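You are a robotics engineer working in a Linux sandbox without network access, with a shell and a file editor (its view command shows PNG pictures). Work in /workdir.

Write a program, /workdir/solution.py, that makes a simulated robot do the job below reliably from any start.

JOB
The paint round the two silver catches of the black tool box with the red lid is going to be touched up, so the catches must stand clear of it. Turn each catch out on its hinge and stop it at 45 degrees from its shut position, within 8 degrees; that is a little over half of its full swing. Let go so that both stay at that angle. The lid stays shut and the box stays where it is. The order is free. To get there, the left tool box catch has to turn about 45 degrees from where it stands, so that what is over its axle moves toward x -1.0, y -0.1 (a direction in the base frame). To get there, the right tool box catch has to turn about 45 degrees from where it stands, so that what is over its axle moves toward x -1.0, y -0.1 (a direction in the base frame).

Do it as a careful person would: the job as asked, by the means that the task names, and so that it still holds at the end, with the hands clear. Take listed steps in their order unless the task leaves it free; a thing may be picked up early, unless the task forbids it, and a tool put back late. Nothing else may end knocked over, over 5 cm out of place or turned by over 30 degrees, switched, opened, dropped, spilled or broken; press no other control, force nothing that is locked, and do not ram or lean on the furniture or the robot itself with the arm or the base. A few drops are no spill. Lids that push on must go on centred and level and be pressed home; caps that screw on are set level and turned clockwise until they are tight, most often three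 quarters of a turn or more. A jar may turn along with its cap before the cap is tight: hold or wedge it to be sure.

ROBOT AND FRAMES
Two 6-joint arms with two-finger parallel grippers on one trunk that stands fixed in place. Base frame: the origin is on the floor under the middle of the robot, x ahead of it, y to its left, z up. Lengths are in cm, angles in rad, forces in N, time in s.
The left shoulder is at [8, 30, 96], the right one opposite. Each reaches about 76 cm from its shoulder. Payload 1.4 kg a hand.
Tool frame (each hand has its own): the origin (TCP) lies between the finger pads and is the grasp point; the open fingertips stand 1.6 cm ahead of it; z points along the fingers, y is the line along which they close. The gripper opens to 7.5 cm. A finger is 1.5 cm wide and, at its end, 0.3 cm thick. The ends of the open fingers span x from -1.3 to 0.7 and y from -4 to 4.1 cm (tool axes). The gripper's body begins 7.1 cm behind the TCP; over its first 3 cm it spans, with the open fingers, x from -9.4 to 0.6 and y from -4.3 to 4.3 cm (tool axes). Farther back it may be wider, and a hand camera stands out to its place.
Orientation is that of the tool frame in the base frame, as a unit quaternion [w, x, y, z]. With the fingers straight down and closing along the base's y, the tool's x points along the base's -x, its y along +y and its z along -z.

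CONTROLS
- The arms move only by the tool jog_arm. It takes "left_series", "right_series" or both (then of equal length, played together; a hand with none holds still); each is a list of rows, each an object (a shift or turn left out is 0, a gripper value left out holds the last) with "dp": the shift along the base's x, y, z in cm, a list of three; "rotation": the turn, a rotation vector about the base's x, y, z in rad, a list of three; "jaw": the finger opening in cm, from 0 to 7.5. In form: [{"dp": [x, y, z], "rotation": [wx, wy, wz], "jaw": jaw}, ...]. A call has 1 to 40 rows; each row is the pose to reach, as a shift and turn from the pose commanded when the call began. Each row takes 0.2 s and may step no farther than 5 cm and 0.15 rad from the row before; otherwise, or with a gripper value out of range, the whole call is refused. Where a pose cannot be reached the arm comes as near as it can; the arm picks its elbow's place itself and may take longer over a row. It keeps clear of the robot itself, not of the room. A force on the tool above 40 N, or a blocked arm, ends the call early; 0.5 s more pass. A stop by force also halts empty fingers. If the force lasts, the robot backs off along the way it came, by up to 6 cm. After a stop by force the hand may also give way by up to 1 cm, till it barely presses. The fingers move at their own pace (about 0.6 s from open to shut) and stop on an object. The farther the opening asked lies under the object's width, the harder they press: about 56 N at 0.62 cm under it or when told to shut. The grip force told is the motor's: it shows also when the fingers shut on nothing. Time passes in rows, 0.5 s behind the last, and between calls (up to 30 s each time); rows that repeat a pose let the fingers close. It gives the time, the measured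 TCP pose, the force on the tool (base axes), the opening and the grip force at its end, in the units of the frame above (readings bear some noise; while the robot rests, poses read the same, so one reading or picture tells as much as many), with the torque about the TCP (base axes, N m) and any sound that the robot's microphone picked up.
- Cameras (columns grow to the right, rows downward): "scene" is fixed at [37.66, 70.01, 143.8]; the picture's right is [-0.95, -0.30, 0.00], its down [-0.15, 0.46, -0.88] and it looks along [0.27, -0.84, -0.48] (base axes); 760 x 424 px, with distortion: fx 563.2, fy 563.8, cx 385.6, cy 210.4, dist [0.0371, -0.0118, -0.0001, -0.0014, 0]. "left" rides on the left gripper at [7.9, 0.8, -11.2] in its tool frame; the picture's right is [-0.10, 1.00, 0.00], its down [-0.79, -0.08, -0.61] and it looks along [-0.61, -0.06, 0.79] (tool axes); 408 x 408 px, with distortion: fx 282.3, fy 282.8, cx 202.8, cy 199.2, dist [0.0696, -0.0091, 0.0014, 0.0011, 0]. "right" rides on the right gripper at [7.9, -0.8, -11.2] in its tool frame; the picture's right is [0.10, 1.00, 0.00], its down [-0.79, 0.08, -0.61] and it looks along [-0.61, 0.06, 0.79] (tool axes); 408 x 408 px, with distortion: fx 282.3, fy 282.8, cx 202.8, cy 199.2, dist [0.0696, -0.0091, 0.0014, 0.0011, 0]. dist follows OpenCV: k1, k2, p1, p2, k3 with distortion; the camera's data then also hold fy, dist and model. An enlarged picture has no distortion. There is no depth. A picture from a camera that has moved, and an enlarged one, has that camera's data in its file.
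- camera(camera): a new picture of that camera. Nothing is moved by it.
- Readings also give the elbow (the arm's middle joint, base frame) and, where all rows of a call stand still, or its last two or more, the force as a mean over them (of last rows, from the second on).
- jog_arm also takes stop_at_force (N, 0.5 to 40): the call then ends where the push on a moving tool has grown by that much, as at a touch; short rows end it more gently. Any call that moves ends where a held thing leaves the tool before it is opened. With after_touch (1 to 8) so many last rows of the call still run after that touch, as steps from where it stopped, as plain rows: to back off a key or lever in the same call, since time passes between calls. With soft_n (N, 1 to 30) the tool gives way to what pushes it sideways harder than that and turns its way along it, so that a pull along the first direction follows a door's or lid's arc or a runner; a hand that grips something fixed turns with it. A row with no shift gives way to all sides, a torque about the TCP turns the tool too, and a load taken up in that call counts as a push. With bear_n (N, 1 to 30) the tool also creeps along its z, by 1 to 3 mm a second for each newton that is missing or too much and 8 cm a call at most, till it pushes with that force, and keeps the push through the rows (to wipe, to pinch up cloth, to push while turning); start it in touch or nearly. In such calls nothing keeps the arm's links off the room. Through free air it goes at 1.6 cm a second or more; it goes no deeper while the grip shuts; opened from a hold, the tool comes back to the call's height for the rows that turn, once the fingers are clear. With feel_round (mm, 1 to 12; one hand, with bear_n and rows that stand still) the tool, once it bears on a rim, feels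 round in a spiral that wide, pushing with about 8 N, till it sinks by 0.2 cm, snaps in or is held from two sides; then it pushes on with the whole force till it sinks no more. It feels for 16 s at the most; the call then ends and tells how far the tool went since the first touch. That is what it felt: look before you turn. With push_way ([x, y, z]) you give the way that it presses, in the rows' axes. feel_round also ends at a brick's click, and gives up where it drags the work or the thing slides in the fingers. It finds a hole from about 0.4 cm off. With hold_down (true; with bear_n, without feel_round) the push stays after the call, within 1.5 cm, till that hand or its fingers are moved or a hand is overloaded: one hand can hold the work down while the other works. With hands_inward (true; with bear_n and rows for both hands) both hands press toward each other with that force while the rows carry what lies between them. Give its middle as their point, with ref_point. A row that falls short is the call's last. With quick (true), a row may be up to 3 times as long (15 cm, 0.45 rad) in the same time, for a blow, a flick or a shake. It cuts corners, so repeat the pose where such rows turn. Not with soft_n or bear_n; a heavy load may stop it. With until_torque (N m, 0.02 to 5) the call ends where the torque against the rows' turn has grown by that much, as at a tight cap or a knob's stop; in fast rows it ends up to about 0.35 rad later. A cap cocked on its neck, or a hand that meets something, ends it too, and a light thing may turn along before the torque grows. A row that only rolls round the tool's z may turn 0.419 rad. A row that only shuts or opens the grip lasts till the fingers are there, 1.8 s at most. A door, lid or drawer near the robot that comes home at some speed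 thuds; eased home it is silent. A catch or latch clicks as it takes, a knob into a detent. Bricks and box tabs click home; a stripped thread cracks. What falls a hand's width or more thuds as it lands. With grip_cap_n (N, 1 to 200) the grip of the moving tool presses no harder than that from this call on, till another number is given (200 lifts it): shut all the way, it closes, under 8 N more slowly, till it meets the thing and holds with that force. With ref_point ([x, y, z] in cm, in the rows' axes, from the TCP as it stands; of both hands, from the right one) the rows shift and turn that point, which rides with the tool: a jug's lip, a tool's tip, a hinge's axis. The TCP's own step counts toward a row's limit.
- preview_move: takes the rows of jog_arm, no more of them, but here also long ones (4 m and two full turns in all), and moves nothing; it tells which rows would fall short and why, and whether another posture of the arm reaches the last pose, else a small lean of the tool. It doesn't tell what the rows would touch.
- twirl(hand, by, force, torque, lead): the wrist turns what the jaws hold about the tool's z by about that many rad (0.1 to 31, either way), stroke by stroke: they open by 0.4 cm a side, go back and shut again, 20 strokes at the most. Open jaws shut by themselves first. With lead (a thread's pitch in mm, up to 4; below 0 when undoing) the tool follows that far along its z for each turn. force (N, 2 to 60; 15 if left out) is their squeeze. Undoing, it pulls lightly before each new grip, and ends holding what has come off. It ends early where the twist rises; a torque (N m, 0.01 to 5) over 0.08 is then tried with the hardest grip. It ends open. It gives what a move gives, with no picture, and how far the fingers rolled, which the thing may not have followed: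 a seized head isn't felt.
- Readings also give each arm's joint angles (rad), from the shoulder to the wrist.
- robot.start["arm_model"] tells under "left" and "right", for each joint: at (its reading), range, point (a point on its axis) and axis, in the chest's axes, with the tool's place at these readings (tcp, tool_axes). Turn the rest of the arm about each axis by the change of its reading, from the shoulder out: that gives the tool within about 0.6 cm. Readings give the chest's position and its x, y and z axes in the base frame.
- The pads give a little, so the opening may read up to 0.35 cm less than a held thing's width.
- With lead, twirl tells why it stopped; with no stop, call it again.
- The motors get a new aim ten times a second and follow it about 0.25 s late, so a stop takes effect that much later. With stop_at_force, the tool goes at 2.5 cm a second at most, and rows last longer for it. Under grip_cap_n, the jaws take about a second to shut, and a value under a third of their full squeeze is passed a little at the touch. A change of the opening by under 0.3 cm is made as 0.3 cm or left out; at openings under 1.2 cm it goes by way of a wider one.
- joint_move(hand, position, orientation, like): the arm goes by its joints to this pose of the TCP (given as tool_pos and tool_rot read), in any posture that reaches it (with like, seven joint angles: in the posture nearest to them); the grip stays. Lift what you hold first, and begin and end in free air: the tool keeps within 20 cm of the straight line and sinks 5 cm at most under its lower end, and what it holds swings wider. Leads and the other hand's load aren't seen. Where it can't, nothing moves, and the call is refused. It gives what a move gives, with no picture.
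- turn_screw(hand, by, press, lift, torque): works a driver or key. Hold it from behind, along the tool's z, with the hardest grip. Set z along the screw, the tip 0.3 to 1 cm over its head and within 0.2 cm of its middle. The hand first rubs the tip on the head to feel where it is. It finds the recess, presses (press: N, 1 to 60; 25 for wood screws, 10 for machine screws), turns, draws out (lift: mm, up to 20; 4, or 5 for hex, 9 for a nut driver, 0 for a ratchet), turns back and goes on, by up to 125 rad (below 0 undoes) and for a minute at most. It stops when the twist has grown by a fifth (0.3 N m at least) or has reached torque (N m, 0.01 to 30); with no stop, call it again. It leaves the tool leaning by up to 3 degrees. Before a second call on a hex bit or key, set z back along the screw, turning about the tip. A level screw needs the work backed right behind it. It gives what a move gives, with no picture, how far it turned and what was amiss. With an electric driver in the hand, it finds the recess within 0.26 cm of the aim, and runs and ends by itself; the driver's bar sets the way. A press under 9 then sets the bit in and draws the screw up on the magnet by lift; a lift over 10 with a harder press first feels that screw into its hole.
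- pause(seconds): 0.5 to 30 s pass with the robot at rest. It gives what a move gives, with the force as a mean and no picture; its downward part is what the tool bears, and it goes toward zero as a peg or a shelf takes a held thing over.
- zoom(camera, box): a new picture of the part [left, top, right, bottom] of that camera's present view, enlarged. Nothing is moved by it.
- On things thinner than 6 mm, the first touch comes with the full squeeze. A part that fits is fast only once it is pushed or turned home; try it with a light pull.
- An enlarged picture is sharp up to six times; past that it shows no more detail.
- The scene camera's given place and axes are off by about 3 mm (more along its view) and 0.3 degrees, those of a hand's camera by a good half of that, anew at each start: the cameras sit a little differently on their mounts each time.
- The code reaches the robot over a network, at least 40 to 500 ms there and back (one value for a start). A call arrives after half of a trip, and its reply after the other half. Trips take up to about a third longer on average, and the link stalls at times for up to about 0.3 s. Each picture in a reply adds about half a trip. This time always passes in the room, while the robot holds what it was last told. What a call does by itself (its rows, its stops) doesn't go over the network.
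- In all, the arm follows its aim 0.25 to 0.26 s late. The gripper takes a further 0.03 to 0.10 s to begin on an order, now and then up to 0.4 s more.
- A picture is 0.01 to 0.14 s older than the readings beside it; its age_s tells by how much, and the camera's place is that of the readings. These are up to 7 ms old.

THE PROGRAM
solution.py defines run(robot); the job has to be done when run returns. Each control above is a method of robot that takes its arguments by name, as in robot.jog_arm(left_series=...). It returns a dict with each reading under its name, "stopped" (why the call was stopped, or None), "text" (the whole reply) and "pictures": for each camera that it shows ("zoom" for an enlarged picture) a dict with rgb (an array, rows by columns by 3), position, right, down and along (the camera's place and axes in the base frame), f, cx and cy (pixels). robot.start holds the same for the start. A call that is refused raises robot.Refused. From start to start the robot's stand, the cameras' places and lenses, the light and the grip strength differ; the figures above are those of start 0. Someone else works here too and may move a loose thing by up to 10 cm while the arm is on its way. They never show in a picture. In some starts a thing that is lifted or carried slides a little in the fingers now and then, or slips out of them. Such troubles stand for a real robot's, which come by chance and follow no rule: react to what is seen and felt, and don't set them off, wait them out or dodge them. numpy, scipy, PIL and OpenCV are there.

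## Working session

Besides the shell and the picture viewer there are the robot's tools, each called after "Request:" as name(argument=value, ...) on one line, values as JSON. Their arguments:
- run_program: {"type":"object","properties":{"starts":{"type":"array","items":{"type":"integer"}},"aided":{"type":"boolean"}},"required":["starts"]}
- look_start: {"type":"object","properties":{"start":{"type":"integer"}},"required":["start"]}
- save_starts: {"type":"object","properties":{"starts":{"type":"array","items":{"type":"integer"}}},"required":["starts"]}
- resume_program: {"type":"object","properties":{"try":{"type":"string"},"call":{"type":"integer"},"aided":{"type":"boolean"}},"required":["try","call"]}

Start 0 reads:
time: 0.0
left_tool_pos: [39.87, 29.72, 88.43]
left_tool_rot: [0.003, 0.005, 1.0, -0.003]
left_contact_force: [0.7, -0.7, 0.1]
left_torque: [0.01, -0.01, 0.0]
left_finger_gap: 7.49
left_finger_force: 0.0
left_joint angles: [0.005, 0.468, 0.0, 1.628, 1.038, 1.564, -0.003]
left_elbow: [19.89, 29.89, 119.59]
right_tool_pos: [39.67, -30.02, 88.38]
right_tool_rot: [-0.001, -0.003, 1.0, -0.003]
right_contact_force: [-0.9, 0.4, 0.6]
right_torque: [0.0, -0.02, 0.03]
right_finger_gap: 7.49
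right_finger_force: 0.0
right_joint angles: [0.003, 0.468, 0.0, 1.63, 1.045, 1.576, -0.003]
right_elbow: [19.9, -30.0, 119.59]
chest position: [-0.02, -0.02, 96.01]
chest axes: [[1.0, 0.0, 0.0], [0.0, 1.0, 0.0], [0.0, 0.0, 1.0]]
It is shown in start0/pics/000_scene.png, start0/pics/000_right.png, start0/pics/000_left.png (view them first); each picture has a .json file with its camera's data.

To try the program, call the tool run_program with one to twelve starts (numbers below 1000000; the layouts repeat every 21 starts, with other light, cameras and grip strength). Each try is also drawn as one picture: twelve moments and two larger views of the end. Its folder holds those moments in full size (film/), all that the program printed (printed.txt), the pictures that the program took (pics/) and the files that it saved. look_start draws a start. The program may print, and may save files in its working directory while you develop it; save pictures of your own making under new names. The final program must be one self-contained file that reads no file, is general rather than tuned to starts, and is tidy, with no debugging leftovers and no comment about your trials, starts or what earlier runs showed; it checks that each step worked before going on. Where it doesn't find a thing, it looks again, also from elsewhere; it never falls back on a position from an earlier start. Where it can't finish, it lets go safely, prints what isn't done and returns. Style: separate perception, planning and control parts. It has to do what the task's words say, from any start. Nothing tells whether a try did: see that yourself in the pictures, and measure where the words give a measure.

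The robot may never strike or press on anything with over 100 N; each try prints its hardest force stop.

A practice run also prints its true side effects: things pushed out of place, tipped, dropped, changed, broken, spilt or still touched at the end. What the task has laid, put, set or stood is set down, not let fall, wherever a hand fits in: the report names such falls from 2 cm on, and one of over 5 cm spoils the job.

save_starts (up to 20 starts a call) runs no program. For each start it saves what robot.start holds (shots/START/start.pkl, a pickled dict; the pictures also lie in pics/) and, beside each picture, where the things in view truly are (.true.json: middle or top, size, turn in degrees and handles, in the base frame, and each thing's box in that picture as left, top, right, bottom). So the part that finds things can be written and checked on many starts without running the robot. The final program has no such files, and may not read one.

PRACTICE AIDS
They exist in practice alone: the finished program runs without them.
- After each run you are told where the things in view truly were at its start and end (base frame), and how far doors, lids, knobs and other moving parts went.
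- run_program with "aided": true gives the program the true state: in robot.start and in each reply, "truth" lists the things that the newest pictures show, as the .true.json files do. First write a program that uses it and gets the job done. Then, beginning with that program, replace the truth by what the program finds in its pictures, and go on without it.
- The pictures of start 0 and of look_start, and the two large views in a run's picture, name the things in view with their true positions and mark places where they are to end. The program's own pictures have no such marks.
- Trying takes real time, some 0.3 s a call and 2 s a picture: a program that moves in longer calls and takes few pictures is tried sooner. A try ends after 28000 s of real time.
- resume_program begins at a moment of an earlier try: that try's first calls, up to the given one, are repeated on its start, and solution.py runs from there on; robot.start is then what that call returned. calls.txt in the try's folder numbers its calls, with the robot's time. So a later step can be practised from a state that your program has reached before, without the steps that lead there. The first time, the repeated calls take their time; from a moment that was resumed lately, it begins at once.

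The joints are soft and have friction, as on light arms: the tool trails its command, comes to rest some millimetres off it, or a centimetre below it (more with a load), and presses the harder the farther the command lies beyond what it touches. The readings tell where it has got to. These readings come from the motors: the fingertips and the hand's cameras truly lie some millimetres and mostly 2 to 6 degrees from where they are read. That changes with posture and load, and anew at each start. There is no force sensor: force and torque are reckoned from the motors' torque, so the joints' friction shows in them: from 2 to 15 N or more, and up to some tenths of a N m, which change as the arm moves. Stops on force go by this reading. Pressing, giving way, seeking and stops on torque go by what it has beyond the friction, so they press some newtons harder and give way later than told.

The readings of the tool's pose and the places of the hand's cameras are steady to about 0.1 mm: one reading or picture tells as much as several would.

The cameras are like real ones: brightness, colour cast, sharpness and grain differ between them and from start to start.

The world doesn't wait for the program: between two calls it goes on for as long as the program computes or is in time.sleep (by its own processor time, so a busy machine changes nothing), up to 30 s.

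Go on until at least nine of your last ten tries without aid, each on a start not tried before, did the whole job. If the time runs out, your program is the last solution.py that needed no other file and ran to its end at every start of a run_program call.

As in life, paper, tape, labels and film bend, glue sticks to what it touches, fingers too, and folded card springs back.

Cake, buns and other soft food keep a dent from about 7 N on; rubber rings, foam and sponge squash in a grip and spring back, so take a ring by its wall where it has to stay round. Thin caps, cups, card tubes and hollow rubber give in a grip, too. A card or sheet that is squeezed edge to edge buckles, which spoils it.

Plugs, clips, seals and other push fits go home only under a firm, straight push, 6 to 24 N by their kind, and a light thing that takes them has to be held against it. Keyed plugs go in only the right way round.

```bash
cd /workdir; ls -laR . | head -50; cat start0/pics/*.json; nproc; python3 -V
```

```text
.:
total 16
drwxr-xr-x  4 agent agent 4096 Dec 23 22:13 .
drwxr-xr-x 22 root  root  4096 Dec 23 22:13 ..
drwxr-xr-x  2 agent agent 4096 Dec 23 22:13 pics
drwxr-xr-x  3 agent agent 4096 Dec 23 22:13 start0

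./pics:
total 8
drwxr-xr-x 2 agent agent 4096 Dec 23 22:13 .
drwxr-xr-x 4 agent agent 4096 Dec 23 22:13 ..

./start0:
total 12
drwxr-xr-x 3 agent agent 4096 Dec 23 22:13 .
drwxr-xr-x 4 agent agent 4096 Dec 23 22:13 ..
drwxr-xr-x 2 agent agent 4096 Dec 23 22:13 pics

./start0/pics:
total 788
drwxr-xr-x 2 agent agent   4096 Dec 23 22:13 .
drwxr-xr-x 3 agent agent   4096 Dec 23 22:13 ..
-rw-r--r-- 1 agent agent    270 Jan  1  1970 000_left.json
-rw-r--r-- 1 agent agent 187084 Jan  1  1970 000_left.png
-rw-r--r-- 1 agent agent    275 Jan  1  1970 000_right.json
-rw-r--r-- 1 agent agent 161644 Jan  1  1970 000_right.png
-rw-r--r-- 1 agent agent    276 Jan  1  1970 000_scene.json
-rw-r--r-- 1 agent agent 432209 Jan  1  1970 000_scene.png
{"position": [31.89, 30.68, 99.6], "right": [0.107, 0.9943, -0.0061], "down": [0.782, -0.0803, 0.6181], "along": [0.614, -0.0709, -0.7861], "f": 282.3, "cx": 202.8, "cy": 199.2, "fy": 282.8, "dist": [0.0696, -0.0091, 0.0014, 0.0011, 0], "model": "radial", "age_s": 0.02}{"position": [31.75, -30.81, 99.69], "right": [-0.1048, 0.9945, -0.0056], "down": [0.7882, 0.0865, 0.6094], "along": [0.6065, 0.0594, -0.7929], "f": 282.3, "cx": 202.8, "cy": 199.2, "fy": 282.8, "dist": [0.0696, -0.0091, 0.0014, 0.0011, 0], "model": "radial", "age_s": 0.052}{"position": [37.66, 70.01, 143.8], "right": [-0.9524, -0.3047, 0.0], "down": [-0.1458, 0.4556, -0.8781], "along": [0.2676, -0.8364, -0.4784], "f": 563.2, "cx": 385.6, "cy": 210.4, "fy": 563.8, "dist": [0.0371, -0.0118, -0.0001, -0.0014, 0], "model": "radial", "age_s": 0.064}2
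Python 3.13.15
```

View /workdir/start0/pics/000_scene.png

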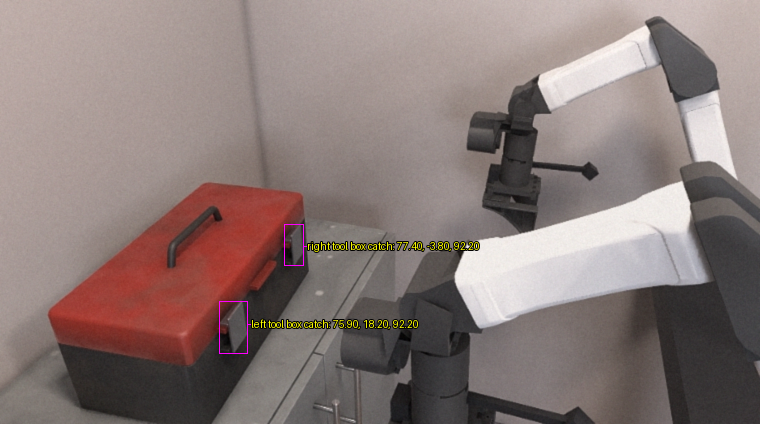

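View /workdir/start0/pics/000_right.png

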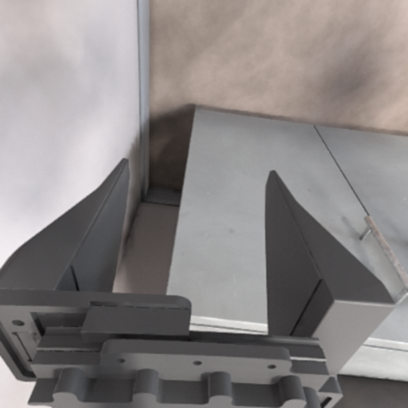

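View /workdir/start0/pics/000_left.png

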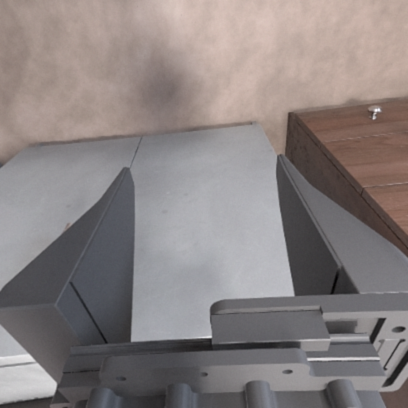

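Request:
save_starts(starts=[0,1,2,3,4,5,6,7,8,9,10,11,12,13,14,15,16,17,18,19])

```text
shots/0: start.pkl, pics/000_scene.true.json, pics/000_right.true.json, pics/000_left.true.json
shots/1: start.pkl, pics/000_scene.true.json, pics/000_right.true.json, pics/000_left.true.json
shots/2: start.pkl, pics/000_scene.true.json, pics/000_right.true.json, pics/000_left.true.json
shots/3: start.pkl, pics/000_scene.true.json, pics/000_right.true.json, pics/000_left.true.json
shots/4: start.pkl, pics/000_scene.true.json, pics/000_right.true.json, pics/000_left.true.json
shots/5: start.pkl, pics/000_scene.true.json, pics/000_right.true.json, pics/000_left.true.json
shots/6: start.pkl, pics/000_scene.true.json, pics/000_right.true.json, pics/000_left.true.json
shots/7: start.pkl, pics/000_scene.true.json, pics/000_right.true.json, pics/000_left.true.json
shots/8: start.pkl, pics/000_scene.true.json, pics/000_right.true.json, pics/000_left.true.json
shots/9: start.pkl, pics/000_scene.true.json, pics/000_right.true.json, pics/000_left.true.json
shots/10: start.pkl, pics/000_scene.true.json, pics/000_right.true.json, pics/000_left.true.json
shots/11: start.pkl, pics/000_scene.true.json, pics/000_right.true.json, pics/000_left.true.json
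shots/12: start.pkl, pics/000_scene.true.json, pics/000_right.true.json, pics/000_left.true.json
shots/13: start.pkl, pics/000_scene.true.json, pics/000_right.true.json, pics/000_left.true.json
shots/14: start.pkl, pics/000_scene.true.json, pics/000_right.true.json, pics/000_left.true.json
shots/15: start.pkl, pics/000_scene.true.json, pics/000_right.true.json, pics/000_left.true.json
shots/16: start.pkl, pics/000_scene.true.json, pics/000_right.true.json, pics/000_left.true.json
shots/17: start.pkl, pics/000_scene.true.json, pics/000_right.true.json, pics/000_left.true.json
shots/18: start.pkl, pics/000_scene.true.json, pics/000_right.true.json, pics/000_left.true.json
shots/19: start.pkl, pics/000_scene.true.json, pics/000_right.true.json, pics/000_left.true.json
```

```bash
cd /workdir; ls -R shots | head -40; cat shots/0/pics/*true.json
```

```text
shots:
0
1
10
11
12
13
14
15
16
17
18
19
2
3
4
5
6
7
8
9

shots/0:
pics
start.pkl

shots/0/pics:
000_left.json
000_left.png
000_left.true.json
000_right.json
000_right.png
000_right.true.json
000_scene.json
000_scene.png
000_scene.true.json

shots/1:
pics
start.pkl
{"time_s": 0.0, "things": [{"name": "left tool box catch", "centre": [75.9, 18.2, 92.2], "handles": [[75.7, 18.2, 94.2]], "moves": "turns", "axis": [0.07, -1.0, 0.0], "pivot": [76.3, 18.2, 89.1], "now": 0.0, "shut_open": [0.0, 80.0]}, {"name": "right tool box catch", "centre": [77.4, -3.8, 92.2], "handles": [[77.2, -3.8, 94.2]], "moves": "turns", "axis": [0.07, -1.0, 0.0], "pivot": [77.8, -3.7, 89.1], "now": 0.0, "shut_open": [0.0, 80.0]}]}{"time_s": 0.0, "things": [{"name": "left tool box catch", "centre": [75.9, 18.2, 92.2], "handles": [[75.7, 18.2, 94.2]], "moves": "turns", "axis": [0.07, -1.0, 0.0], "pivot": [76.3, 18.2, 89.1], "now": 0.0, "shut_open": [0.0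, 80.0]}, {"name": "right tool box catch", "centre": [77.4, -3.8, 92.2], "handles": [[77.2, -3.8, 94.2]], "moves": "turns", "axis": [0.07, -1.0, 0.0], "pivot": [77.8, -3.7, 89.1], "now": 0.0, "shut_open": [0.0, 80.0]}]}{"time_s": 0.0, "things": [{"name": "left tool box catch", "centre": [75.9, 18.2, 92.2], "handles": [[75.7, 18.2, 94.2]], "moves": "turns", "axis": [0.07, -1.0, 0.0], "pivot": [76.3, 18.2, 89.1], "now": 0.0, "shut_open": [0.0, 80.0], "box": [219, 301, 247, 353]}, {"name": "right tool box catch", "centre": [77.4, -3.8, 92.2], "handles": [[77.2, -3.8, 94.2]], "moves": "turns", "axis": [0.07, -1.0, 0.0], "pivot": [77.8, -3.7, 89.1], "now": 0.0, "shut_open": [0.0, 80.0], "box": [284, 224, 303, 265]}]}
```

```bash
cd /workdir; python3 -c "
import json,pickle,numpy as np
from PIL import Image
for s in range(20):
    t=json.load(open(f'shots/{s}/pics/000_scene.true.json'))
    c=json.load(open(f'shots/{s}/pics/000_scene.json'))
    print(s,c['position'],c['along'],c['f'])
    for th in t['things']: print('   ',{k:v for k,v in th.items() if k not in ('moves',)})
d=pickle.load(open('shots/0/start.pkl','rb'))
for k,v in d.items():
    if k!='pictures': print(k,v)
print({k:{a:(b.shape if a=='rgb' else b) for a,b in v.items()} for k,v in d['pictures'].items()})
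ims=[Image.open(f'shots/{s}/pics/000_scene.png') for s in range(20)]
print([i.size for i in ims])
for n,(a,b) in enumerate([(0,9),(9,20)]):
    sub=ims[a:b]
    W=Image.new('RGB',(3*640,((len(sub)+2)//3)*357))
    for i,im in enumerate(sub): W.paste(im.resize((640,357)),((i%3)*640,(i//3)*357))
    W.save(f'/tmp/m{n}.png')
"

```

```text
0 [37.66, 70.01, 143.8] [0.2676, -0.8364, -0.4784] 563.2
    {'name': 'left tool box catch', 'centre': [75.9, 18.2, 92.2], 'handles': [[75.7, 18.2, 94.2]], 'axis': [0.07, -1.0, 0.0], 'pivot': [76.3, 18.2, 89.1], 'now': 0.0, 'shut_open': [0.0, 80.0], 'box': [219, 301, 247, 353]}
    {'name': 'right tool box catch', 'centre': [77.4, -3.8, 92.2], 'handles': [[77.2, -3.8, 94.2]], 'axis': [0.07, -1.0, 0.0], 'pivot': [77.8, -3.7, 89.1], 'now': 0.0, 'shut_open': [0.0, 80.0], 'box': [284, 224, 303, 265]}
1 [22.53, 58.68, 151.44] [0.3803, -0.6436, -0.6642] 437.7
    {'name': 'left tool box catch', 'centre': [75.9, 13.2, 92.2], 'handles': [[75.7, 13.2, 94.2]], 'axis': [0.07, -1.0, 0.0], 'pivot': [76.3, 13.2, 89.1], 'now': 0.0, 'shut_open': [0.0, 80.0], 'box': [263, 197, 284, 230]}
    {'name': 'right tool box catch', 'centre': [77.4, -8.8, 92.2], 'handles': [[77.2, -8.8, 94.2]], 'axis': [0.07, -1.0, 0.0], 'pivot': [77.8, -8.7, 89.1], 'now': 0.0, 'shut_open': [0.0, 80.0], 'box': [323, 143, 340, 172]}
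2 [45.65, 69.2, 145.65] [0.0755, -0.8583, -0.5076] 563.2
    {'name': 'left tool box catch', 'centre': [70.9, 13.2, 92.2], 'handles': [[70.7, 13.2, 94.2]], 'axis': [0.07, -1.0, 0.0], 'pivot': [71.3, 13.2, 89.1], 'now': 0.0, 'shut_open': [0.0, 80.0], 'box': [226, 311, 249, 364]}
    {'name': 'right tool box catch', 'centre': [72.4, -8.8, 92.2], 'handles': [[72.2, -8.8, 94.2]], 'axis': [0.07, -1.0, 0.0], 'pivot': [72.8, -8.7, 89.1], 'now': 0.0, 'shut_open': [0.0, 80.0], 'box': [262, 226, 279, 267]}
3 [14.88, 47.9, 156.99] [0.4541, -0.5197, -0.7237] 445.8
    {'name': 'left tool box catch', 'centre': [75.9, 18.2, 92.2], 'handles': [[75.7, 18.2, 94.2]], 'axis': [0.07, -1.0, 0.0], 'pivot': [76.3, 18.2, 89.1], 'now': 0.0, 'shut_open': [0.0, 80.0], 'box': [242, 196, 266, 227]}
    {'name': 'right tool box catch', 'centre': [77.4, -3.8, 92.2], 'handles': [[77.2, -3.8, 94.2]], 'axis': [0.07, -1.0, 0.0], 'pivot': [77.8, -3.7, 89.1], 'now': 0.0, 'shut_open': [0.0, 80.0], 'box': [318, 142, 336, 171]}
4 [70.69, 71.1, 145.34] [-0.1853, -0.8374, -0.5143] 563.2
    {'name': 'left tool box catch', 'centre': [75.9, 13.2, 92.2], 'handles': [[75.7, 13.2, 94.2]], 'axis': [0.07, -1.0, 0.0], 'pivot': [76.3, 13.2, 89.1], 'now': 0.0, 'shut_open': [0.0, 80.0], 'box': [241, 314, 261, 368]}
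    {'name': 'right tool box catch', 'centre': [77.4, -8.8, 92.2], 'handles': [[77.2, -8.8, 94.2]], 'axis': [0.07, -1.0, 0.0], 'pivot': [77.8, -8.7, 89.1], 'now': 0.0, 'shut_open': [0.0, 80.0], 'box': [232, 228, 247, 270]}
5 [19.51, -36.34, 168.49] [0.4204, 0.5102, -0.7503] 563.2
    {'name': 'left tool box catch', 'centre': [70.9, 13.2, 92.2], 'handles': [[70.7, 13.2, 94.2]], 'axis': [0.07, -1.0, 0.0], 'pivot': [71.3, 13.2, 89.1], 'now': 0.0, 'shut_open': [0.0, 80.0], 'box': [424, 179, 446, 212]}
    {'name': 'right tool box catch', 'centre': [72.4, -8.8, 92.2], 'handles': [[72.2, -8.8, 94.2]], 'axis': [0.07, -1.0, 0.0], 'pivot': [72.8, -8.7, 89.1], 'now': 0.0, 'shut_open': [0.0, 80.0], 'box': [516, 248, 546, 284]}
6 [58.29, 51.8, 169.42] [-0.043, -0.5763, -0.8161] 563.2
    {'name': 'left tool box catch', 'centre': [75.9, 18.2, 92.2], 'handles': [[75.7, 18.2, 94.2]], 'axis': [0.07, -1.0, 0.0], 'pivot': [76.3, 18.2, 89.1], 'now': 0.0, 'shut_open': [0.0, 80.0], 'box': [239, 318, 257, 360]}
    {'name': 'right tool box catch', 'centre': [77.4, -3.8, 92.2], 'handles': [[77.2, -3.8, 94.2]], 'axis': [0.07, -1.0, 0.0], 'pivot': [77.8, -3.7, 89.1], 'now': 0.0, 'shut_open': [0.0, 80.0], 'box': [241, 197, 256, 236]}
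7 [-8.73, 83.61, 220.42] [0.3769, -0.5135, -0.7709] 563.2
    {'name': 'left tool box catch', 'centre': [75.9, 13.2, 92.2], 'handles': [[75.7, 13.2, 94.2]], 'axis': [0.07, -1.0, 0.0], 'pivot': [76.3, 13.2, 89.1], 'now': 0.0, 'shut_open': [0.0, 80.0], 'box': [289, 199, 302, 221]}
    {'name': 'right tool box catch', 'centre': [77.4, -8.8, 92.2], 'handles': [[77.2, -8.8, 94.2]], 'axis': [0.07, -1.0, 0.0], 'pivot': [77.8, -8.7, 89.1], 'now': 0.0, 'shut_open': [0.0, 80.0], 'box': [332, 155, 344, 175]}
8 [47.61, 65.13, 152.25] [0.0453, -0.8068, -0.5891] 563.2
    {'name': 'left tool box catch', 'centre': [70.9, 13.2, 92.2], 'handles': [[70.7, 13.2, 94.2]], 'axis': [0.07, -1.0, 0.0], 'pivot': [71.3, 13.2, 89.1], 'now': 0.0, 'shut_open': [0.0, 80.0], 'box': [218, 314, 240, 365]}
    {'name': 'right tool box catch', 'centre': [72.4, -8.8, 92.2], 'handles': [[72.2, -8.8, 94.2]], 'axis': [0.07, -1.0, 0.0], 'pivot': [72.8, -8.7, 89.1], 'now': 0.0, 'shut_open': [0.0, 80.0], 'box': [249, 219, 265, 260]}
9 [16.34, 43.12, 162.35] [0.5045, -0.5458, -0.669] 563.2
    {'name': 'left tool box catch', 'centre': [75.9, 18.2, 92.2], 'handles': [[75.7, 18.2, 94.2]], 'axis': [0.07, -1.0, 0.0], 'pivot': [76.3, 18.2, 89.1], 'now': 0.0, 'shut_open': [0.0, 80.0], 'box': [203, 270, 235, 310]}
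    {'name': 'right tool box catch', 'centre': [77.4, -3.8, 92.2], 'handles': [[77.2, -3.8, 94.2]], 'axis': [0.07, -1.0, 0.0], 'pivot': [77.8, -3.7, 89.1], 'now': 0.0, 'shut_open': [0.0, 80.0], 'box': [302, 200, 326, 235]}
10 [21.1, 64.94, 195.62] [0.2653, -0.5066, -0.8203] 563.2
    {'name': 'left tool box catch', 'centre': [75.9, 13.2, 92.2], 'handles': [[75.7, 13.2, 94.2]], 'axis': [0.07, -1.0, 0.0], 'pivot': [76.3, 13.2, 89.1], 'now': 0.0, 'shut_open': [0.0, 80.0], 'box': [264, 197, 283, 226]}
    {'name': 'right tool box catch', 'centre': [77.4, -8.8, 92.2], 'handles': [[77.2, -8.8, 94.2]], 'axis': [0.07, -1.0, 0.0], 'pivot': [77.8, -8.7, 89.1], 'now': 0.0, 'shut_open': [0.0, 80.0], 'box': [312, 129, 327, 156]}
11 [21.52, 53.34, 156.8] [0.3434, -0.5963, -0.7256] 439.4
    {'name': 'left tool box catch', 'centre': [70.9, 13.2, 92.2], 'handles': [[70.7, 13.2, 94.2]], 'axis': [0.07, -1.0, 0.0], 'pivot': [71.3, 13.2, 89.1], 'now': 0.0, 'shut_open': [0.0, 80.0], 'box': [258, 198, 281, 231]}
    {'name': 'right tool box catch', 'centre': [72.4, -8.8, 92.2], 'handles': [[72.2, -8.8, 94.2]], 'axis': [0.07, -1.0, 0.0], 'pivot': [72.8, -8.7, 89.1], 'now': 0.0, 'shut_open': [0.0, 80.0], 'box': [319, 136, 335, 166]}
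12 [29.02, 48.9, 164.92] [0.2981, -0.5172, -0.8023] 429.9
    {'name': 'left tool box catch', 'centre': [75.9, 13.2, 92.2], 'handles': [[75.7, 13.2, 94.2]], 'axis': [0.07, -1.0, 0.0], 'pivot': [76.3, 13.2, 89.1], 'now': 0.0, 'shut_open': [0.0, 80.0], 'box': [266, 197, 288, 227]}
    {'name': 'right tool box catch', 'centre': [77.4, -8.8, 92.2], 'handles': [[77.2, -8.8, 94.2]], 'axis': [0.07, -1.0, 0.0], 'pivot': [77.8, -8.7, 89.1], 'now': 0.0, 'shut_open': [0.0, 80.0], 'box': [322, 132, 338, 160]}
13 [65.79, 66.13, 149.25] [-0.1918, -0.7939, -0.5769] 563.2
    {'name': 'left tool box catch', 'centre': [70.9, 13.2, 92.2], 'handles': [[70.7, 13.2, 94.2]], 'axis': [0.07, -1.0, 0.0], 'pivot': [71.3, 13.2, 89.1], 'now': 0.0, 'shut_open': [0.0, 80.0], 'box': [238, 320, 258, 372]}
    {'name': 'right tool box catch', 'centre': [72.4, -8.8, 92.2], 'handles': [[72.2, -8.8, 94.2]], 'axis': [0.07, -1.0, 0.0], 'pivot': [72.8, -8.7, 89.1], 'now': 0.0, 'shut_open': [0.0, 80.0], 'box': [224, 225, 241, 268]}
14 [-3.49, 60.22, 185.75] [0.4409, -0.5014, -0.7444] 563.2
    {'name': 'left tool box catch', 'centre': [70.9, 13.2, 92.2], 'handles': [[70.7, 13.2, 94.2]], 'axis': [0.07, -1.0, 0.0], 'pivot': [71.3, 13.2, 89.1], 'now': 0.0, 'shut_open': [0.0, 80.0], 'box': [263, 196, 284, 224]}
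    {'name': 'right tool box catch', 'centre': [72.4, -8.8, 92.2], 'handles': [[72.2, -8.8, 94.2]], 'axis': [0.07, -1.0, 0.0], 'pivot': [72.8, -8.7, 89.1], 'now': 0.0, 'shut_open': [0.0, 80.0], 'box': [329, 143, 345, 170]}
15 [0.07, 54.93, 191.82] [0.4081, -0.4554, -0.7913] 563.2
    {'name': 'left tool box catch', 'centre': [70.9, 13.2, 92.2], 'handles': [[70.7, 13.2, 94.2]], 'axis': [0.07, -1.0, 0.0], 'pivot': [71.3, 13.2, 89.1], 'now': 0.0, 'shut_open': [0.0, 80.0], 'box': [264, 197, 284, 223]}
    {'name': 'right tool box catch', 'centre': [72.4, -8.8, 92.2], 'handles': [[72.2, -8.8, 94.2]], 'axis': [0.07, -1.0, 0.0], 'pivot': [72.8, -8.7, 89.1], 'now': 0.0, 'shut_open': [0.0, 80.0], 'box': [330, 141, 346, 167]}
16 [6.42, 44.02, 154.1] [0.58, -0.5904, -0.5612] 563.2
    {'name': 'left tool box catch', 'centre': [70.9, 13.2, 92.2], 'handles': [[70.7, 13.2, 94.2]], 'axis': [0.07, -1.0, 0.0], 'pivot': [71.3, 13.2, 89.1], 'now': 0.0, 'shut_open': [0.0, 80.0], 'box': [218, 271, 249, 311]}
    {'name': 'right tool box catch', 'centre': [72.4, -8.8, 92.2], 'handles': [[72.2, -8.8, 94.2]], 'axis': [0.07, -1.0, 0.0], 'pivot': [72.8, -8.7, 89.1], 'now': 0.0, 'shut_open': [0.0, 80.0], 'box': [320, 211, 343, 247]}
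17 [4.07, 61.46, 189.37] [0.3804, -0.5033, -0.7758] 563.2
    {'name': 'left tool box catch', 'centre': [70.9, 13.2, 92.2], 'handles': [[70.7, 13.2, 94.2]], 'axis': [0.07, -1.0, 0.0], 'pivot': [71.3, 13.2, 89.1], 'now': 0.0, 'shut_open': [0.0, 80.0], 'box': [263, 196, 283, 224]}
    {'name': 'right tool box catch', 'centre': [72.4, -8.8, 92.2], 'handles': [[72.2, -8.8, 94.2]], 'axis': [0.07, -1.0, 0.0], 'pivot': [72.8, -8.7, 89.1], 'now': 0.0, 'shut_open': [0.0, 80.0], 'box': [323, 138, 339, 164]}
18 [25.34, 41.13, 168.07] [0.295, -0.4522, -0.8418] 441.6
    {'name': 'left tool box catch', 'centre': [70.9, 13.2, 92.2], 'handles': [[70.7, 13.2, 94.2]], 'axis': [0.07, -1.0, 0.0], 'pivot': [71.3, 13.2, 89.1], 'now': 0.0, 'shut_open': [0.0, 80.0], 'box': [260, 200, 282, 229]}
    {'name': 'right tool box catch', 'centre': [72.4, -8.8, 92.2], 'handles': [[72.2, -8.8, 94.2]], 'axis': [0.07, -1.0, 0.0], 'pivot': [72.8, -8.7, 89.1], 'now': 0.0, 'shut_open': [0.0, 80.0], 'box': [321, 129, 338, 158]}
19 [-12.89, 62.34, 176.54] [0.5216, -0.5304, -0.6683] 563.2
    {'name': 'left tool box catch', 'centre': [70.9, 13.2, 92.2], 'handles': [[70.7, 13.2, 94.2]], 'axis': [0.07, -1.0, 0.0], 'pivot': [71.3, 13.2, 89.1], 'now': 0.0, 'shut_open': [0.0, 80.0], 'box': [263, 197, 284, 225]}
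    {'name': 'right tool box catch', 'centre': [72.4, -8.8, 92.2], 'handles': [[72.2, -8.8, 94.2]], 'axis': [0.07, -1.0, 0.0], 'pivot': [72.8, -8.7, 89.1], 'now': 0.0, 'shut_open': [0.0, 80.0], 'box': [334, 151, 350, 178]}
stopped None
text time: 0.0
left_tool_pos: [39.87, 29.72, 88.43]
left_tool_rot: [0.003, 0.005, 1.0, -0.003]
left_contact_force: [0.7, -0.7, 0.1]
left_torque: [0.01, -0.01, 0.0]
left_finger_gap: 7.49
left_finger_force: 0.0
left_joint angles: [0.005, 0.468, 0.0, 1.628, 1.038, 1.564, -0.003]
left_elbow: [19.89, 29.89, 119.59]
right_tool_pos: [39.67, -30.02, 88.38]
right_tool_rot: [-0.001, -0.003, 1.0, -0.003]
right_contact_force: [-0.9, 0.4, 0.6]
right_torque: [0.0, -0.02, 0.03]
right_finger_gap: 7.49
right_finger_force: 0.0
right_joint angles: [0.003, 0.468, 0.0, 1.63, 1.045, 1.576, -0.003]
right_elbow: [19.9, -30.0, 119.59]
chest position: [-0.02, -0.02, 96.01]
chest axes: [[1.0, 0.0, 0.0], [0.0, 1.0, 0.0], [0.0, 0.0, 1.0]]
time 0.0
left_tool_pos [39.87, 29.72, 88.43]
left_tool_rot [0.003, 0.005, 1.0, -0.003]
left_contact_force [0.7, -0.7, 0.1]
left_torque [0.01, -0.01, 0.0]
left_finger_gap 7.49
left_finger_force 0.0
left_joint angles [0.005, 0.468, 0.0, 1.628, 1.038, 1.564, -0.003]
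left_elbow [19.89, 29.89, 119.59]
right_tool_pos [39.67, -30.02, 88.38]
right_tool_rot [-0.001, -0.003, 1.0, -0.003]
right_contact_force [-0.9, 0.4, 0.6]
right_torque [0.0, -0.02, 0.03]
right_finger_gap 7.49
right_finger_force 0.0
right_joint angles [0.003, 0.468, 0.0, 1.63, 1.045, 1.576, -0.003]
right_elbow [19.9, -30.0, 119.59]
chest position [-0.02, -0.02, 96.01]
chest axes [[1.0, 0.0, 0.0], [0.0, 1.0, 0.0], [0.0, 0.0, 1.0]]
arm_model {'left': {'at': [0.00524, 0.46705, 0.0, 1.62839, 1.03847, 1.56399, -0.00384], 'range': [[-2.58309, 3.01942], [-1.53589, 2.05949], [0.0, 0.0], [0.03491, 3.05433], [-1.53589, 1.53589], [0.03491, 3.10669], [-2.05949, 2.05949]], 'point': [[6.0, 30.0, -4.09], [8.0, 29.99, 0.0], [8.0, 29.99, 0.0], [19.89, 29.93, 23.57], [44.1, 29.8, 16.49], [48.1, 29.78, 9.12], [44.18, 29.78, 5.56]], 'axis': [[0.0, 0.0, -1.0], [0.0052, 1.0, 0.0], [0.0, 0.0, 0.0], [0.0052, 1.0, 0.0], [0.0052, 1.0, 0.0], [1.0, -0.0052, 0.0076], [-0.0076, 0.0068, 0.9999]], 'slides': [False, False, False, False, False, False, False], 'tcp': [39.88, 29.73, -7.57], 'tool_axes': [[-0.9999, 0.009, -0.0077], [0.009, 0.9999, -0.0067], [0.0076, -0.0068, -0.9999]]}, 'right': {'at': [0.00314, 0.46827, 0.0, 1.62961, 1.0458, 1.57673, -0.00436], 'range': [[-2.58309, 3.01942], [-1.53589, 2.05949], [0.0, 0.0], [0.03491, 3.05433], [-1.53589, 1.53589], [0.03491, 3.10669], [-2.05949, 2.05949]], 'point': [[6.0, -30.0, -4.09], [8.0, -29.99, 0.0], [8.0, -29.99, 0.0], [19.91, -29.95, 23.56], [44.11, -29.88, 16.42], [48.04, -29.87, 9.01], [44.08, -29.9, 5.49]], 'axis': [[0.0, 0.0, 1.0], [-0.0031, 1.0, 0.0], [0.0, 0.0, 0.0], [-0.0031, 1.0, 0.0], [-0.0031, 1.0, 0.0], [-1.0, -0.0031, 0.0021], [-0.0021, -0.0059, -1.0]], 'slides': [False, False, False, False, False, False, False], 'tcp': [39.66, -30.01, -7.6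], 'tool_axes': [[-1.0, -0.0074, 0.0021], [-0.0074, 1.0, -0.0059], [-0.0021, -0.0059, -1.0]]}}
{'scene': {'position': array([ 37.66,  70.01, 143.8 ]), 'right': array([-0.9524, -0.3047,  0.    ]), 'down': array([-0.1458,  0.4556, -0.8781]), 'along': array([ 0.2676, -0.8364, -0.4784]), 'f': 563.2, 'cx': 385.6, 'cy': 210.4, 'fy': 563.8, 'dist': array([ 0.0371, -0.0118, -0.0001, -0.0014,  0.    ]), 'model': 'radial', 'age_s': 0.064, 'rgb': (424, 760, 3)}, 'right': {'position': array([ 31.75, -30.81,  99.69]), 'right': array([-0.1048,  0.9945, -0.0056]), 'down': array([0.7882, 0.0865, 0.6094]), 'along': array([ 0.6065,  0.0594, -0.7929]), 'f': 282.3, 'cx': 202.8, 'cy': 199.2, 'fy': 282.8, 'dist': array([ 0.0696, -0.0091,  0.0014,  0.0011,  0.    ]), 'model': 'radial', 'age_s': 0.052, 'rgb': (408, 408, 3)}, 'left': {'position': array([31.89, 30.68, 99.6 ]), 'right': array([ 0.107 ,  0.9943, -0.0061]), 'down': array([ 0.782 , -0.0803,  0.6181]), 'along': array([ 0.614 , -0.0709, -0.7861]), 'f': 282.3, 'cx': 202.8, 'cy': 199.2, 'fy': 282.8, 'dist': array([ 0.0696, -0.0091,  0.0014,  0.0011,  0.    ]), 'model': 'radial', 'age_s': 0.02, 'rgb': (408, 408, 3)}}
[(760, 424), (760, 424), (760, 424), (760, 424), (760, 424), (760, 424), (760, 424), (760, 424), (760, 424), (760, 424), (760, 424), (760, 424), (760, 424), (760, 424), (760, 424), (760, 424), (760, 424), (760, 424), (760, 424), (760, 424)]
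```

View /tmp/m0.png

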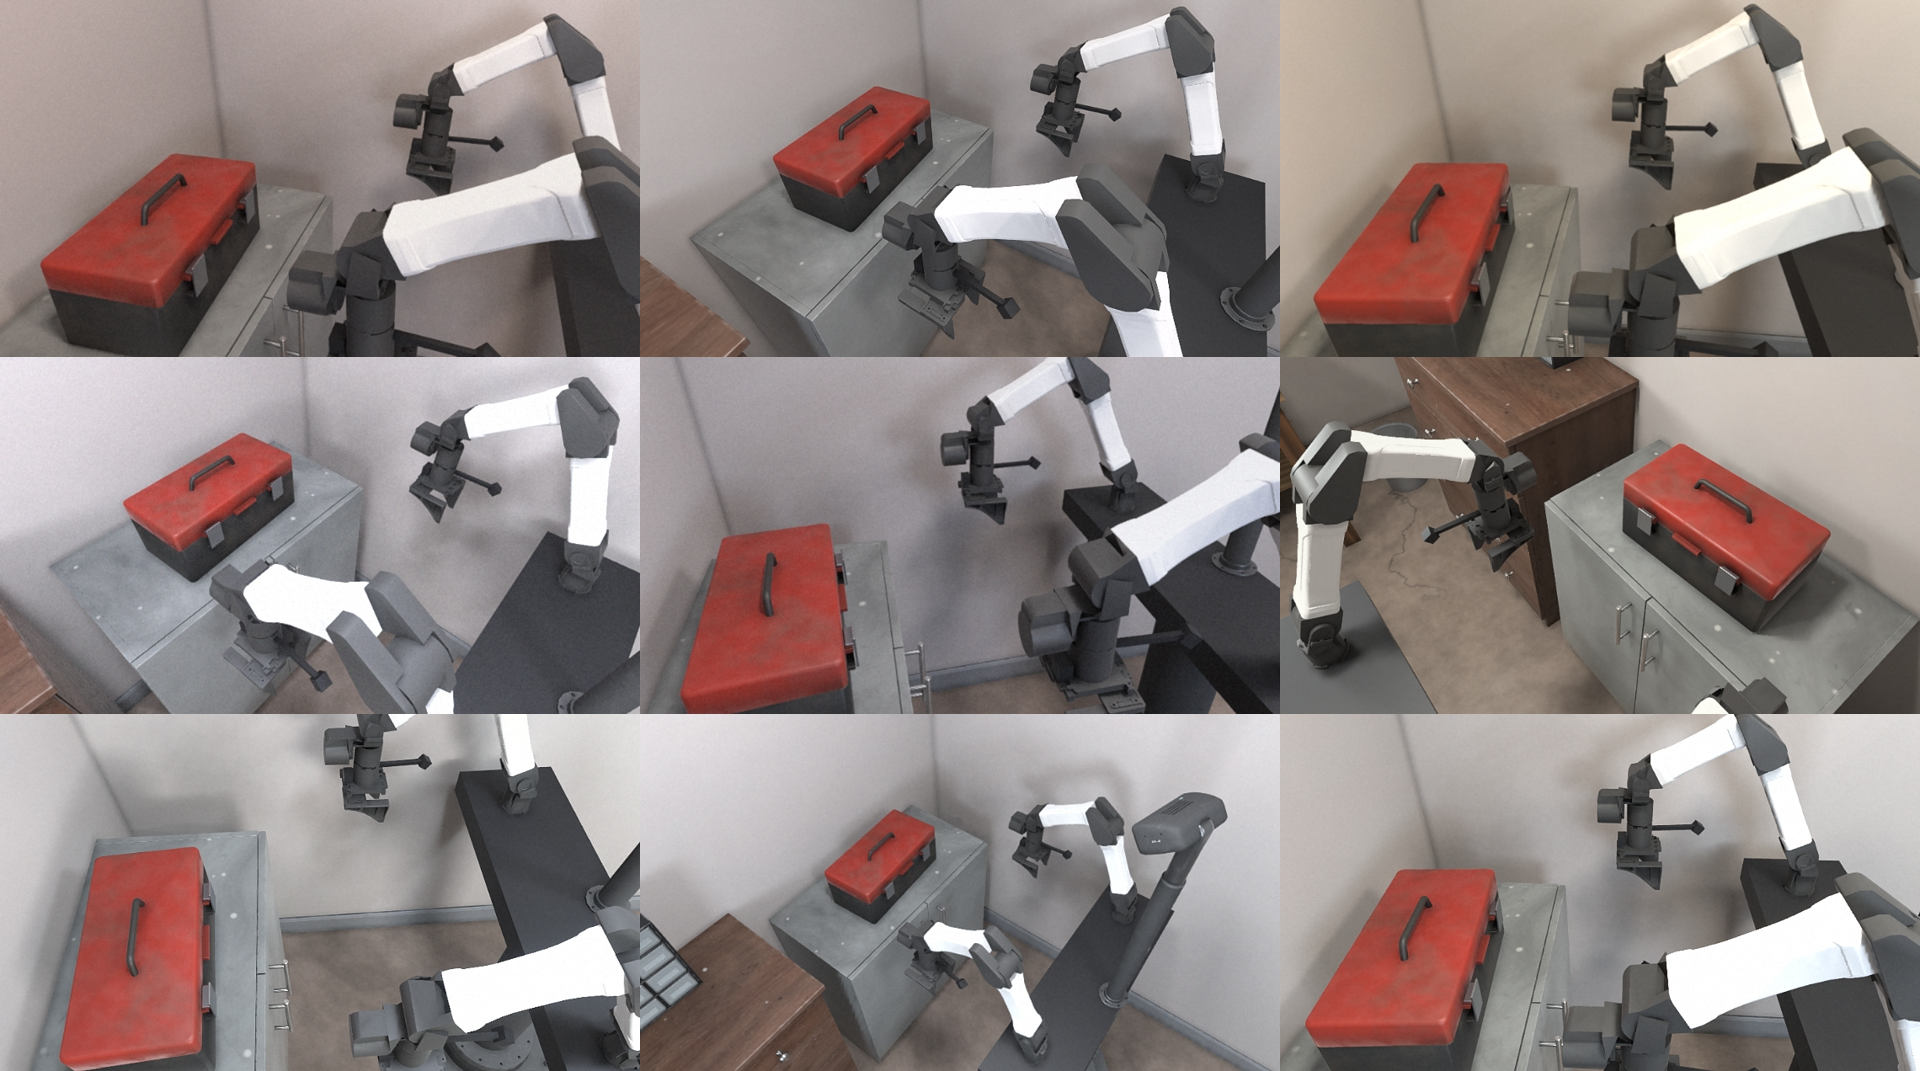

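View /tmp/m1.png

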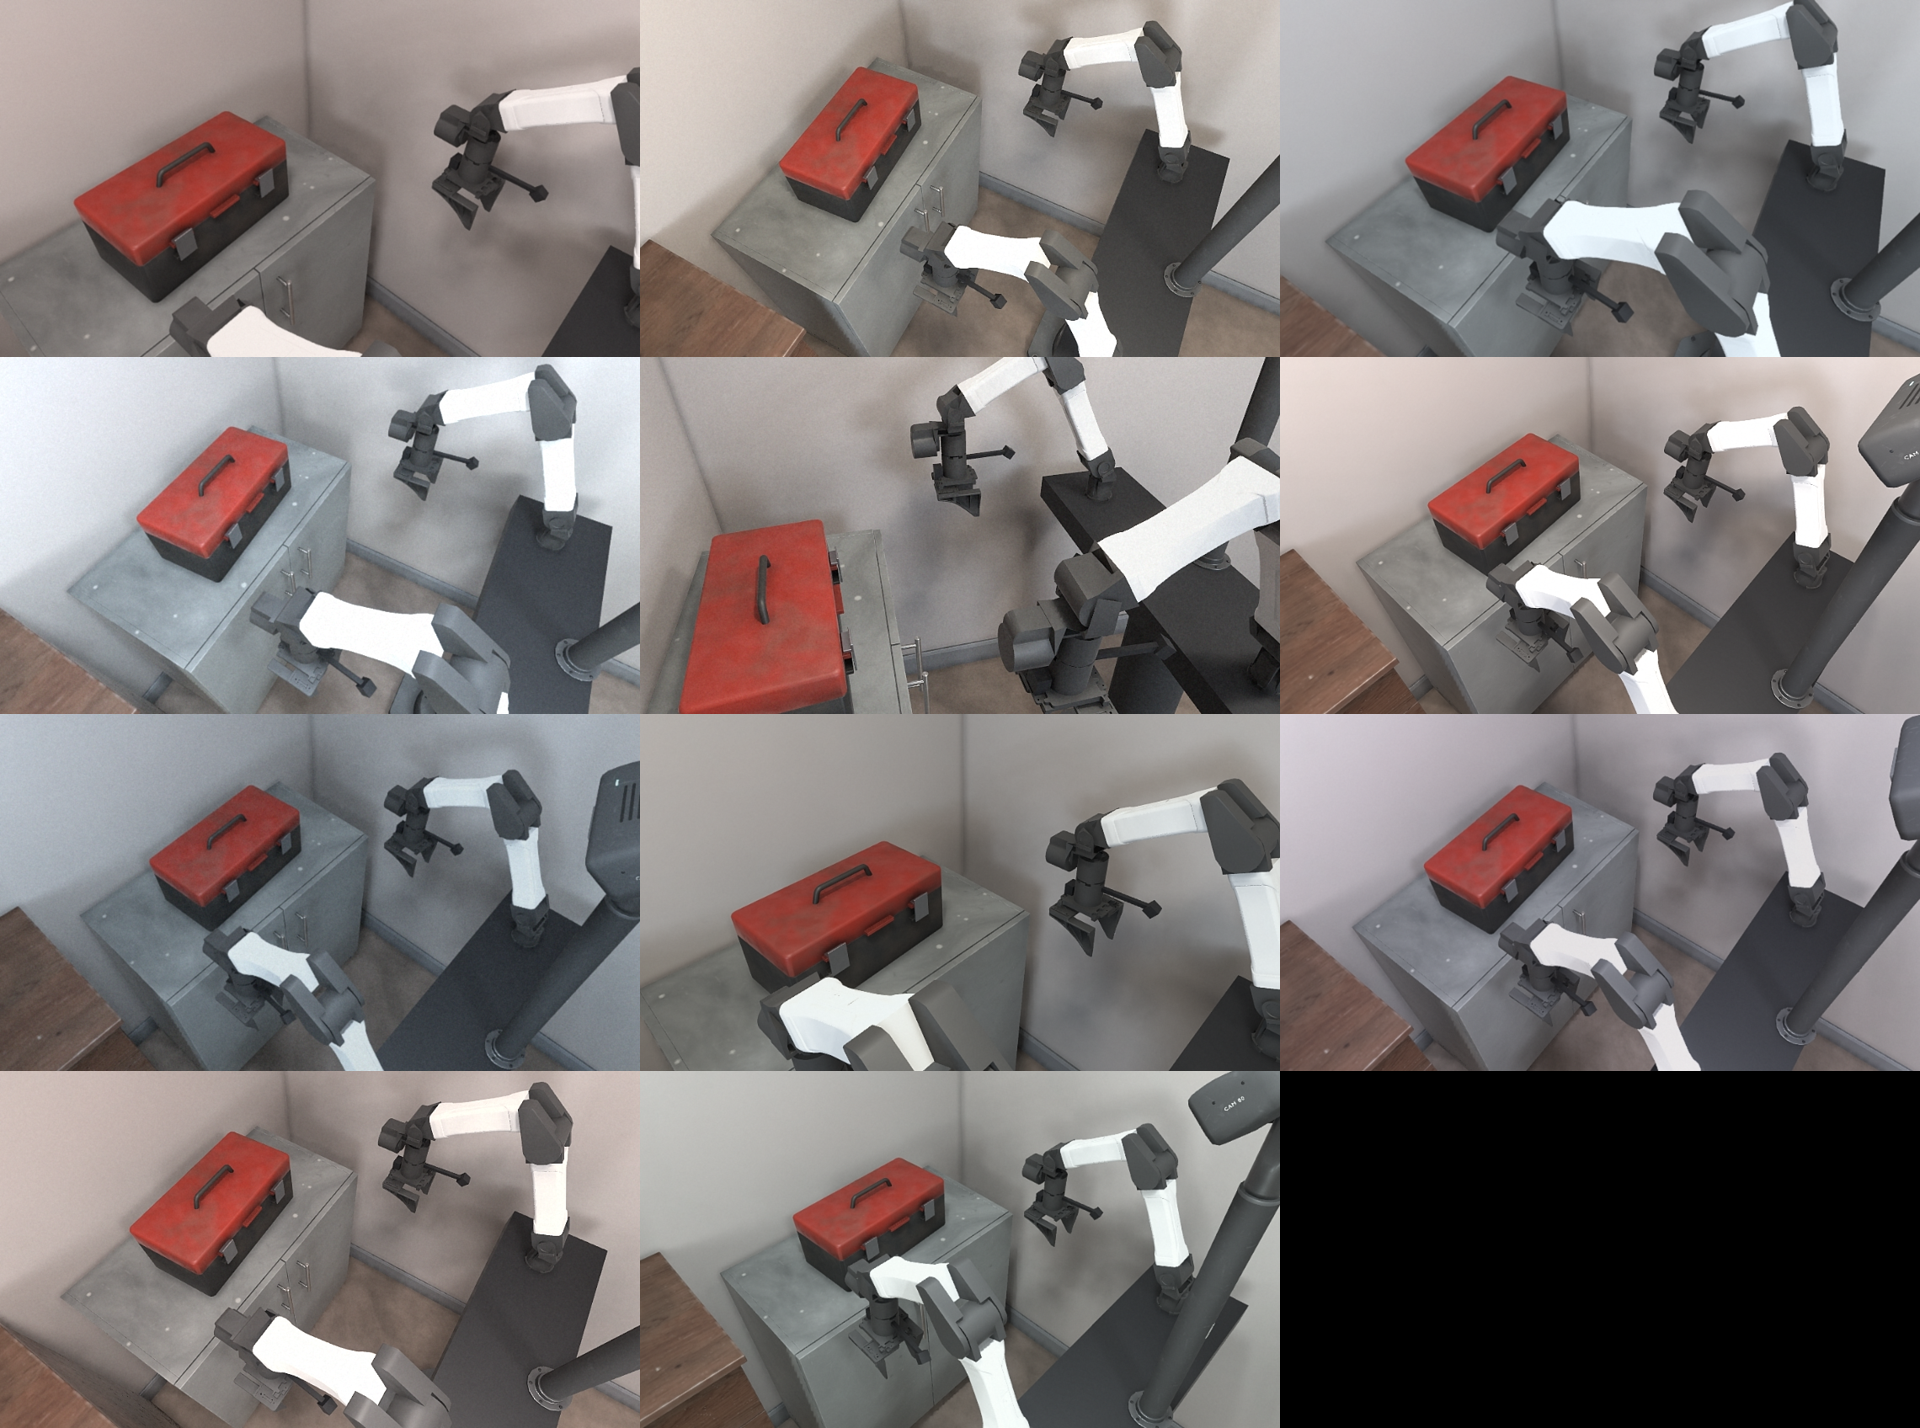

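```bash
mkdir -p /workdir/dev; cd /workdir; cat > solution.py <<'EOF'
import numpy as np, pickle
from scipy.spatial.transform import Rotation as Rot

def qrot(q): return Rot.from_quat([q[1],q[2],q[3],q[0]])
def tool(yaw,pitch,roll=0):
    # pitch: down from level
    z=np.array([np.cos(yaw)*np.cos(pitch),np.sin(yaw)*np.cos(pitch),-np.sin(pitch)])
    y=np.array([-np.sin(yaw),np.cos(yaw),0]); x=np.cross(y,z)
    return Rot.from_matrix(np.c_[x,y,z])*Rot.from_rotvec([0,0,roll])
class Arm:
    def __init__(s,robot,h):
        s.r=robot;s.h=h;s.p=np.array(robot.start[h+'_tool_pos']);s.R=qrot(robot.start[h+'_tool_rot'])
    def rows(s,p,R,step=3,rs=0.1):
        d=np.array(p)-s.p; w=(R*s.R.inv()).as_rotvec()
        n=int(max(1,np.ceil(np.linalg.norm(d)/step),np.ceil(np.linalg.norm(w)/rs)))
        return [dict(dp=list(map(float,d*k/n)),rotation=list(map(float,w*k/n))) for k in range(1,n+1)]
    def go(s,p,R,**k):
        rows=s.rows(p,R); rows+= [rows[-1]]*2
        o=s.r.jog_arm(**{s.h+'_series':rows},**k); s.p=np.array(p,float); s.R=R
        print(s.h,'cmd',np.round(p,2),'got',o[s.h+'_tool_pos'],np.round(np.degrees((qrot(o[s.h+'_tool_rot'])*R.inv()).as_rotvec()),1),o[s.h+'_contact_force'],o['stopped'],o[s.h+'_joint angles'],list(o['pictures']))
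        return o
def run(robot):
    log=[]
    T={t['name']:t for t in robot.start['truth']}
    print(robot.start['truth'])
    for b in ([200,285,270,365],[260,210,330,280],[30,150,330,424]):
        o=robot.zoom(camera='scene',box=b); log.append(o); print(o['text'], {k:(v['rgb'].shape,v['f']) for k,v in o['pictures'].items()})
    for h in ('left','right'):
        a=Arm(robot,h)
        c=np.array(T[h+' tool box catch']['handles'][0])
        o=a.go([45,a.p[1],100],tool(0,0.8)); print(o['text'])
        for d,pit,dz in ((22,0.7,4),(12,0.5,2),(6,0.2,0),(3,0.0,0)):
            o=a.go(c+[-d,-0.07*d,dz],tool(0.07,pit)); log.append(o)
            log.append(robot.camera(camera=h))
        o=robot.zoom(camera=h,box=[130,100,280,250]); log.append(o); print({k:(v['rgb'].shape,v['f']) for k,v in o['pictures'].items()})
        log.append(robot.camera(camera='scene'))
        a.go(c+[-20,0,3],tool(0.07,0.4))
        a.go([45,30 if h=='left' else -30,100],tool(0,0.8))
    pickle.dump(log,open('log.pkl','wb'))
EOF
```

```text
(no output)
```

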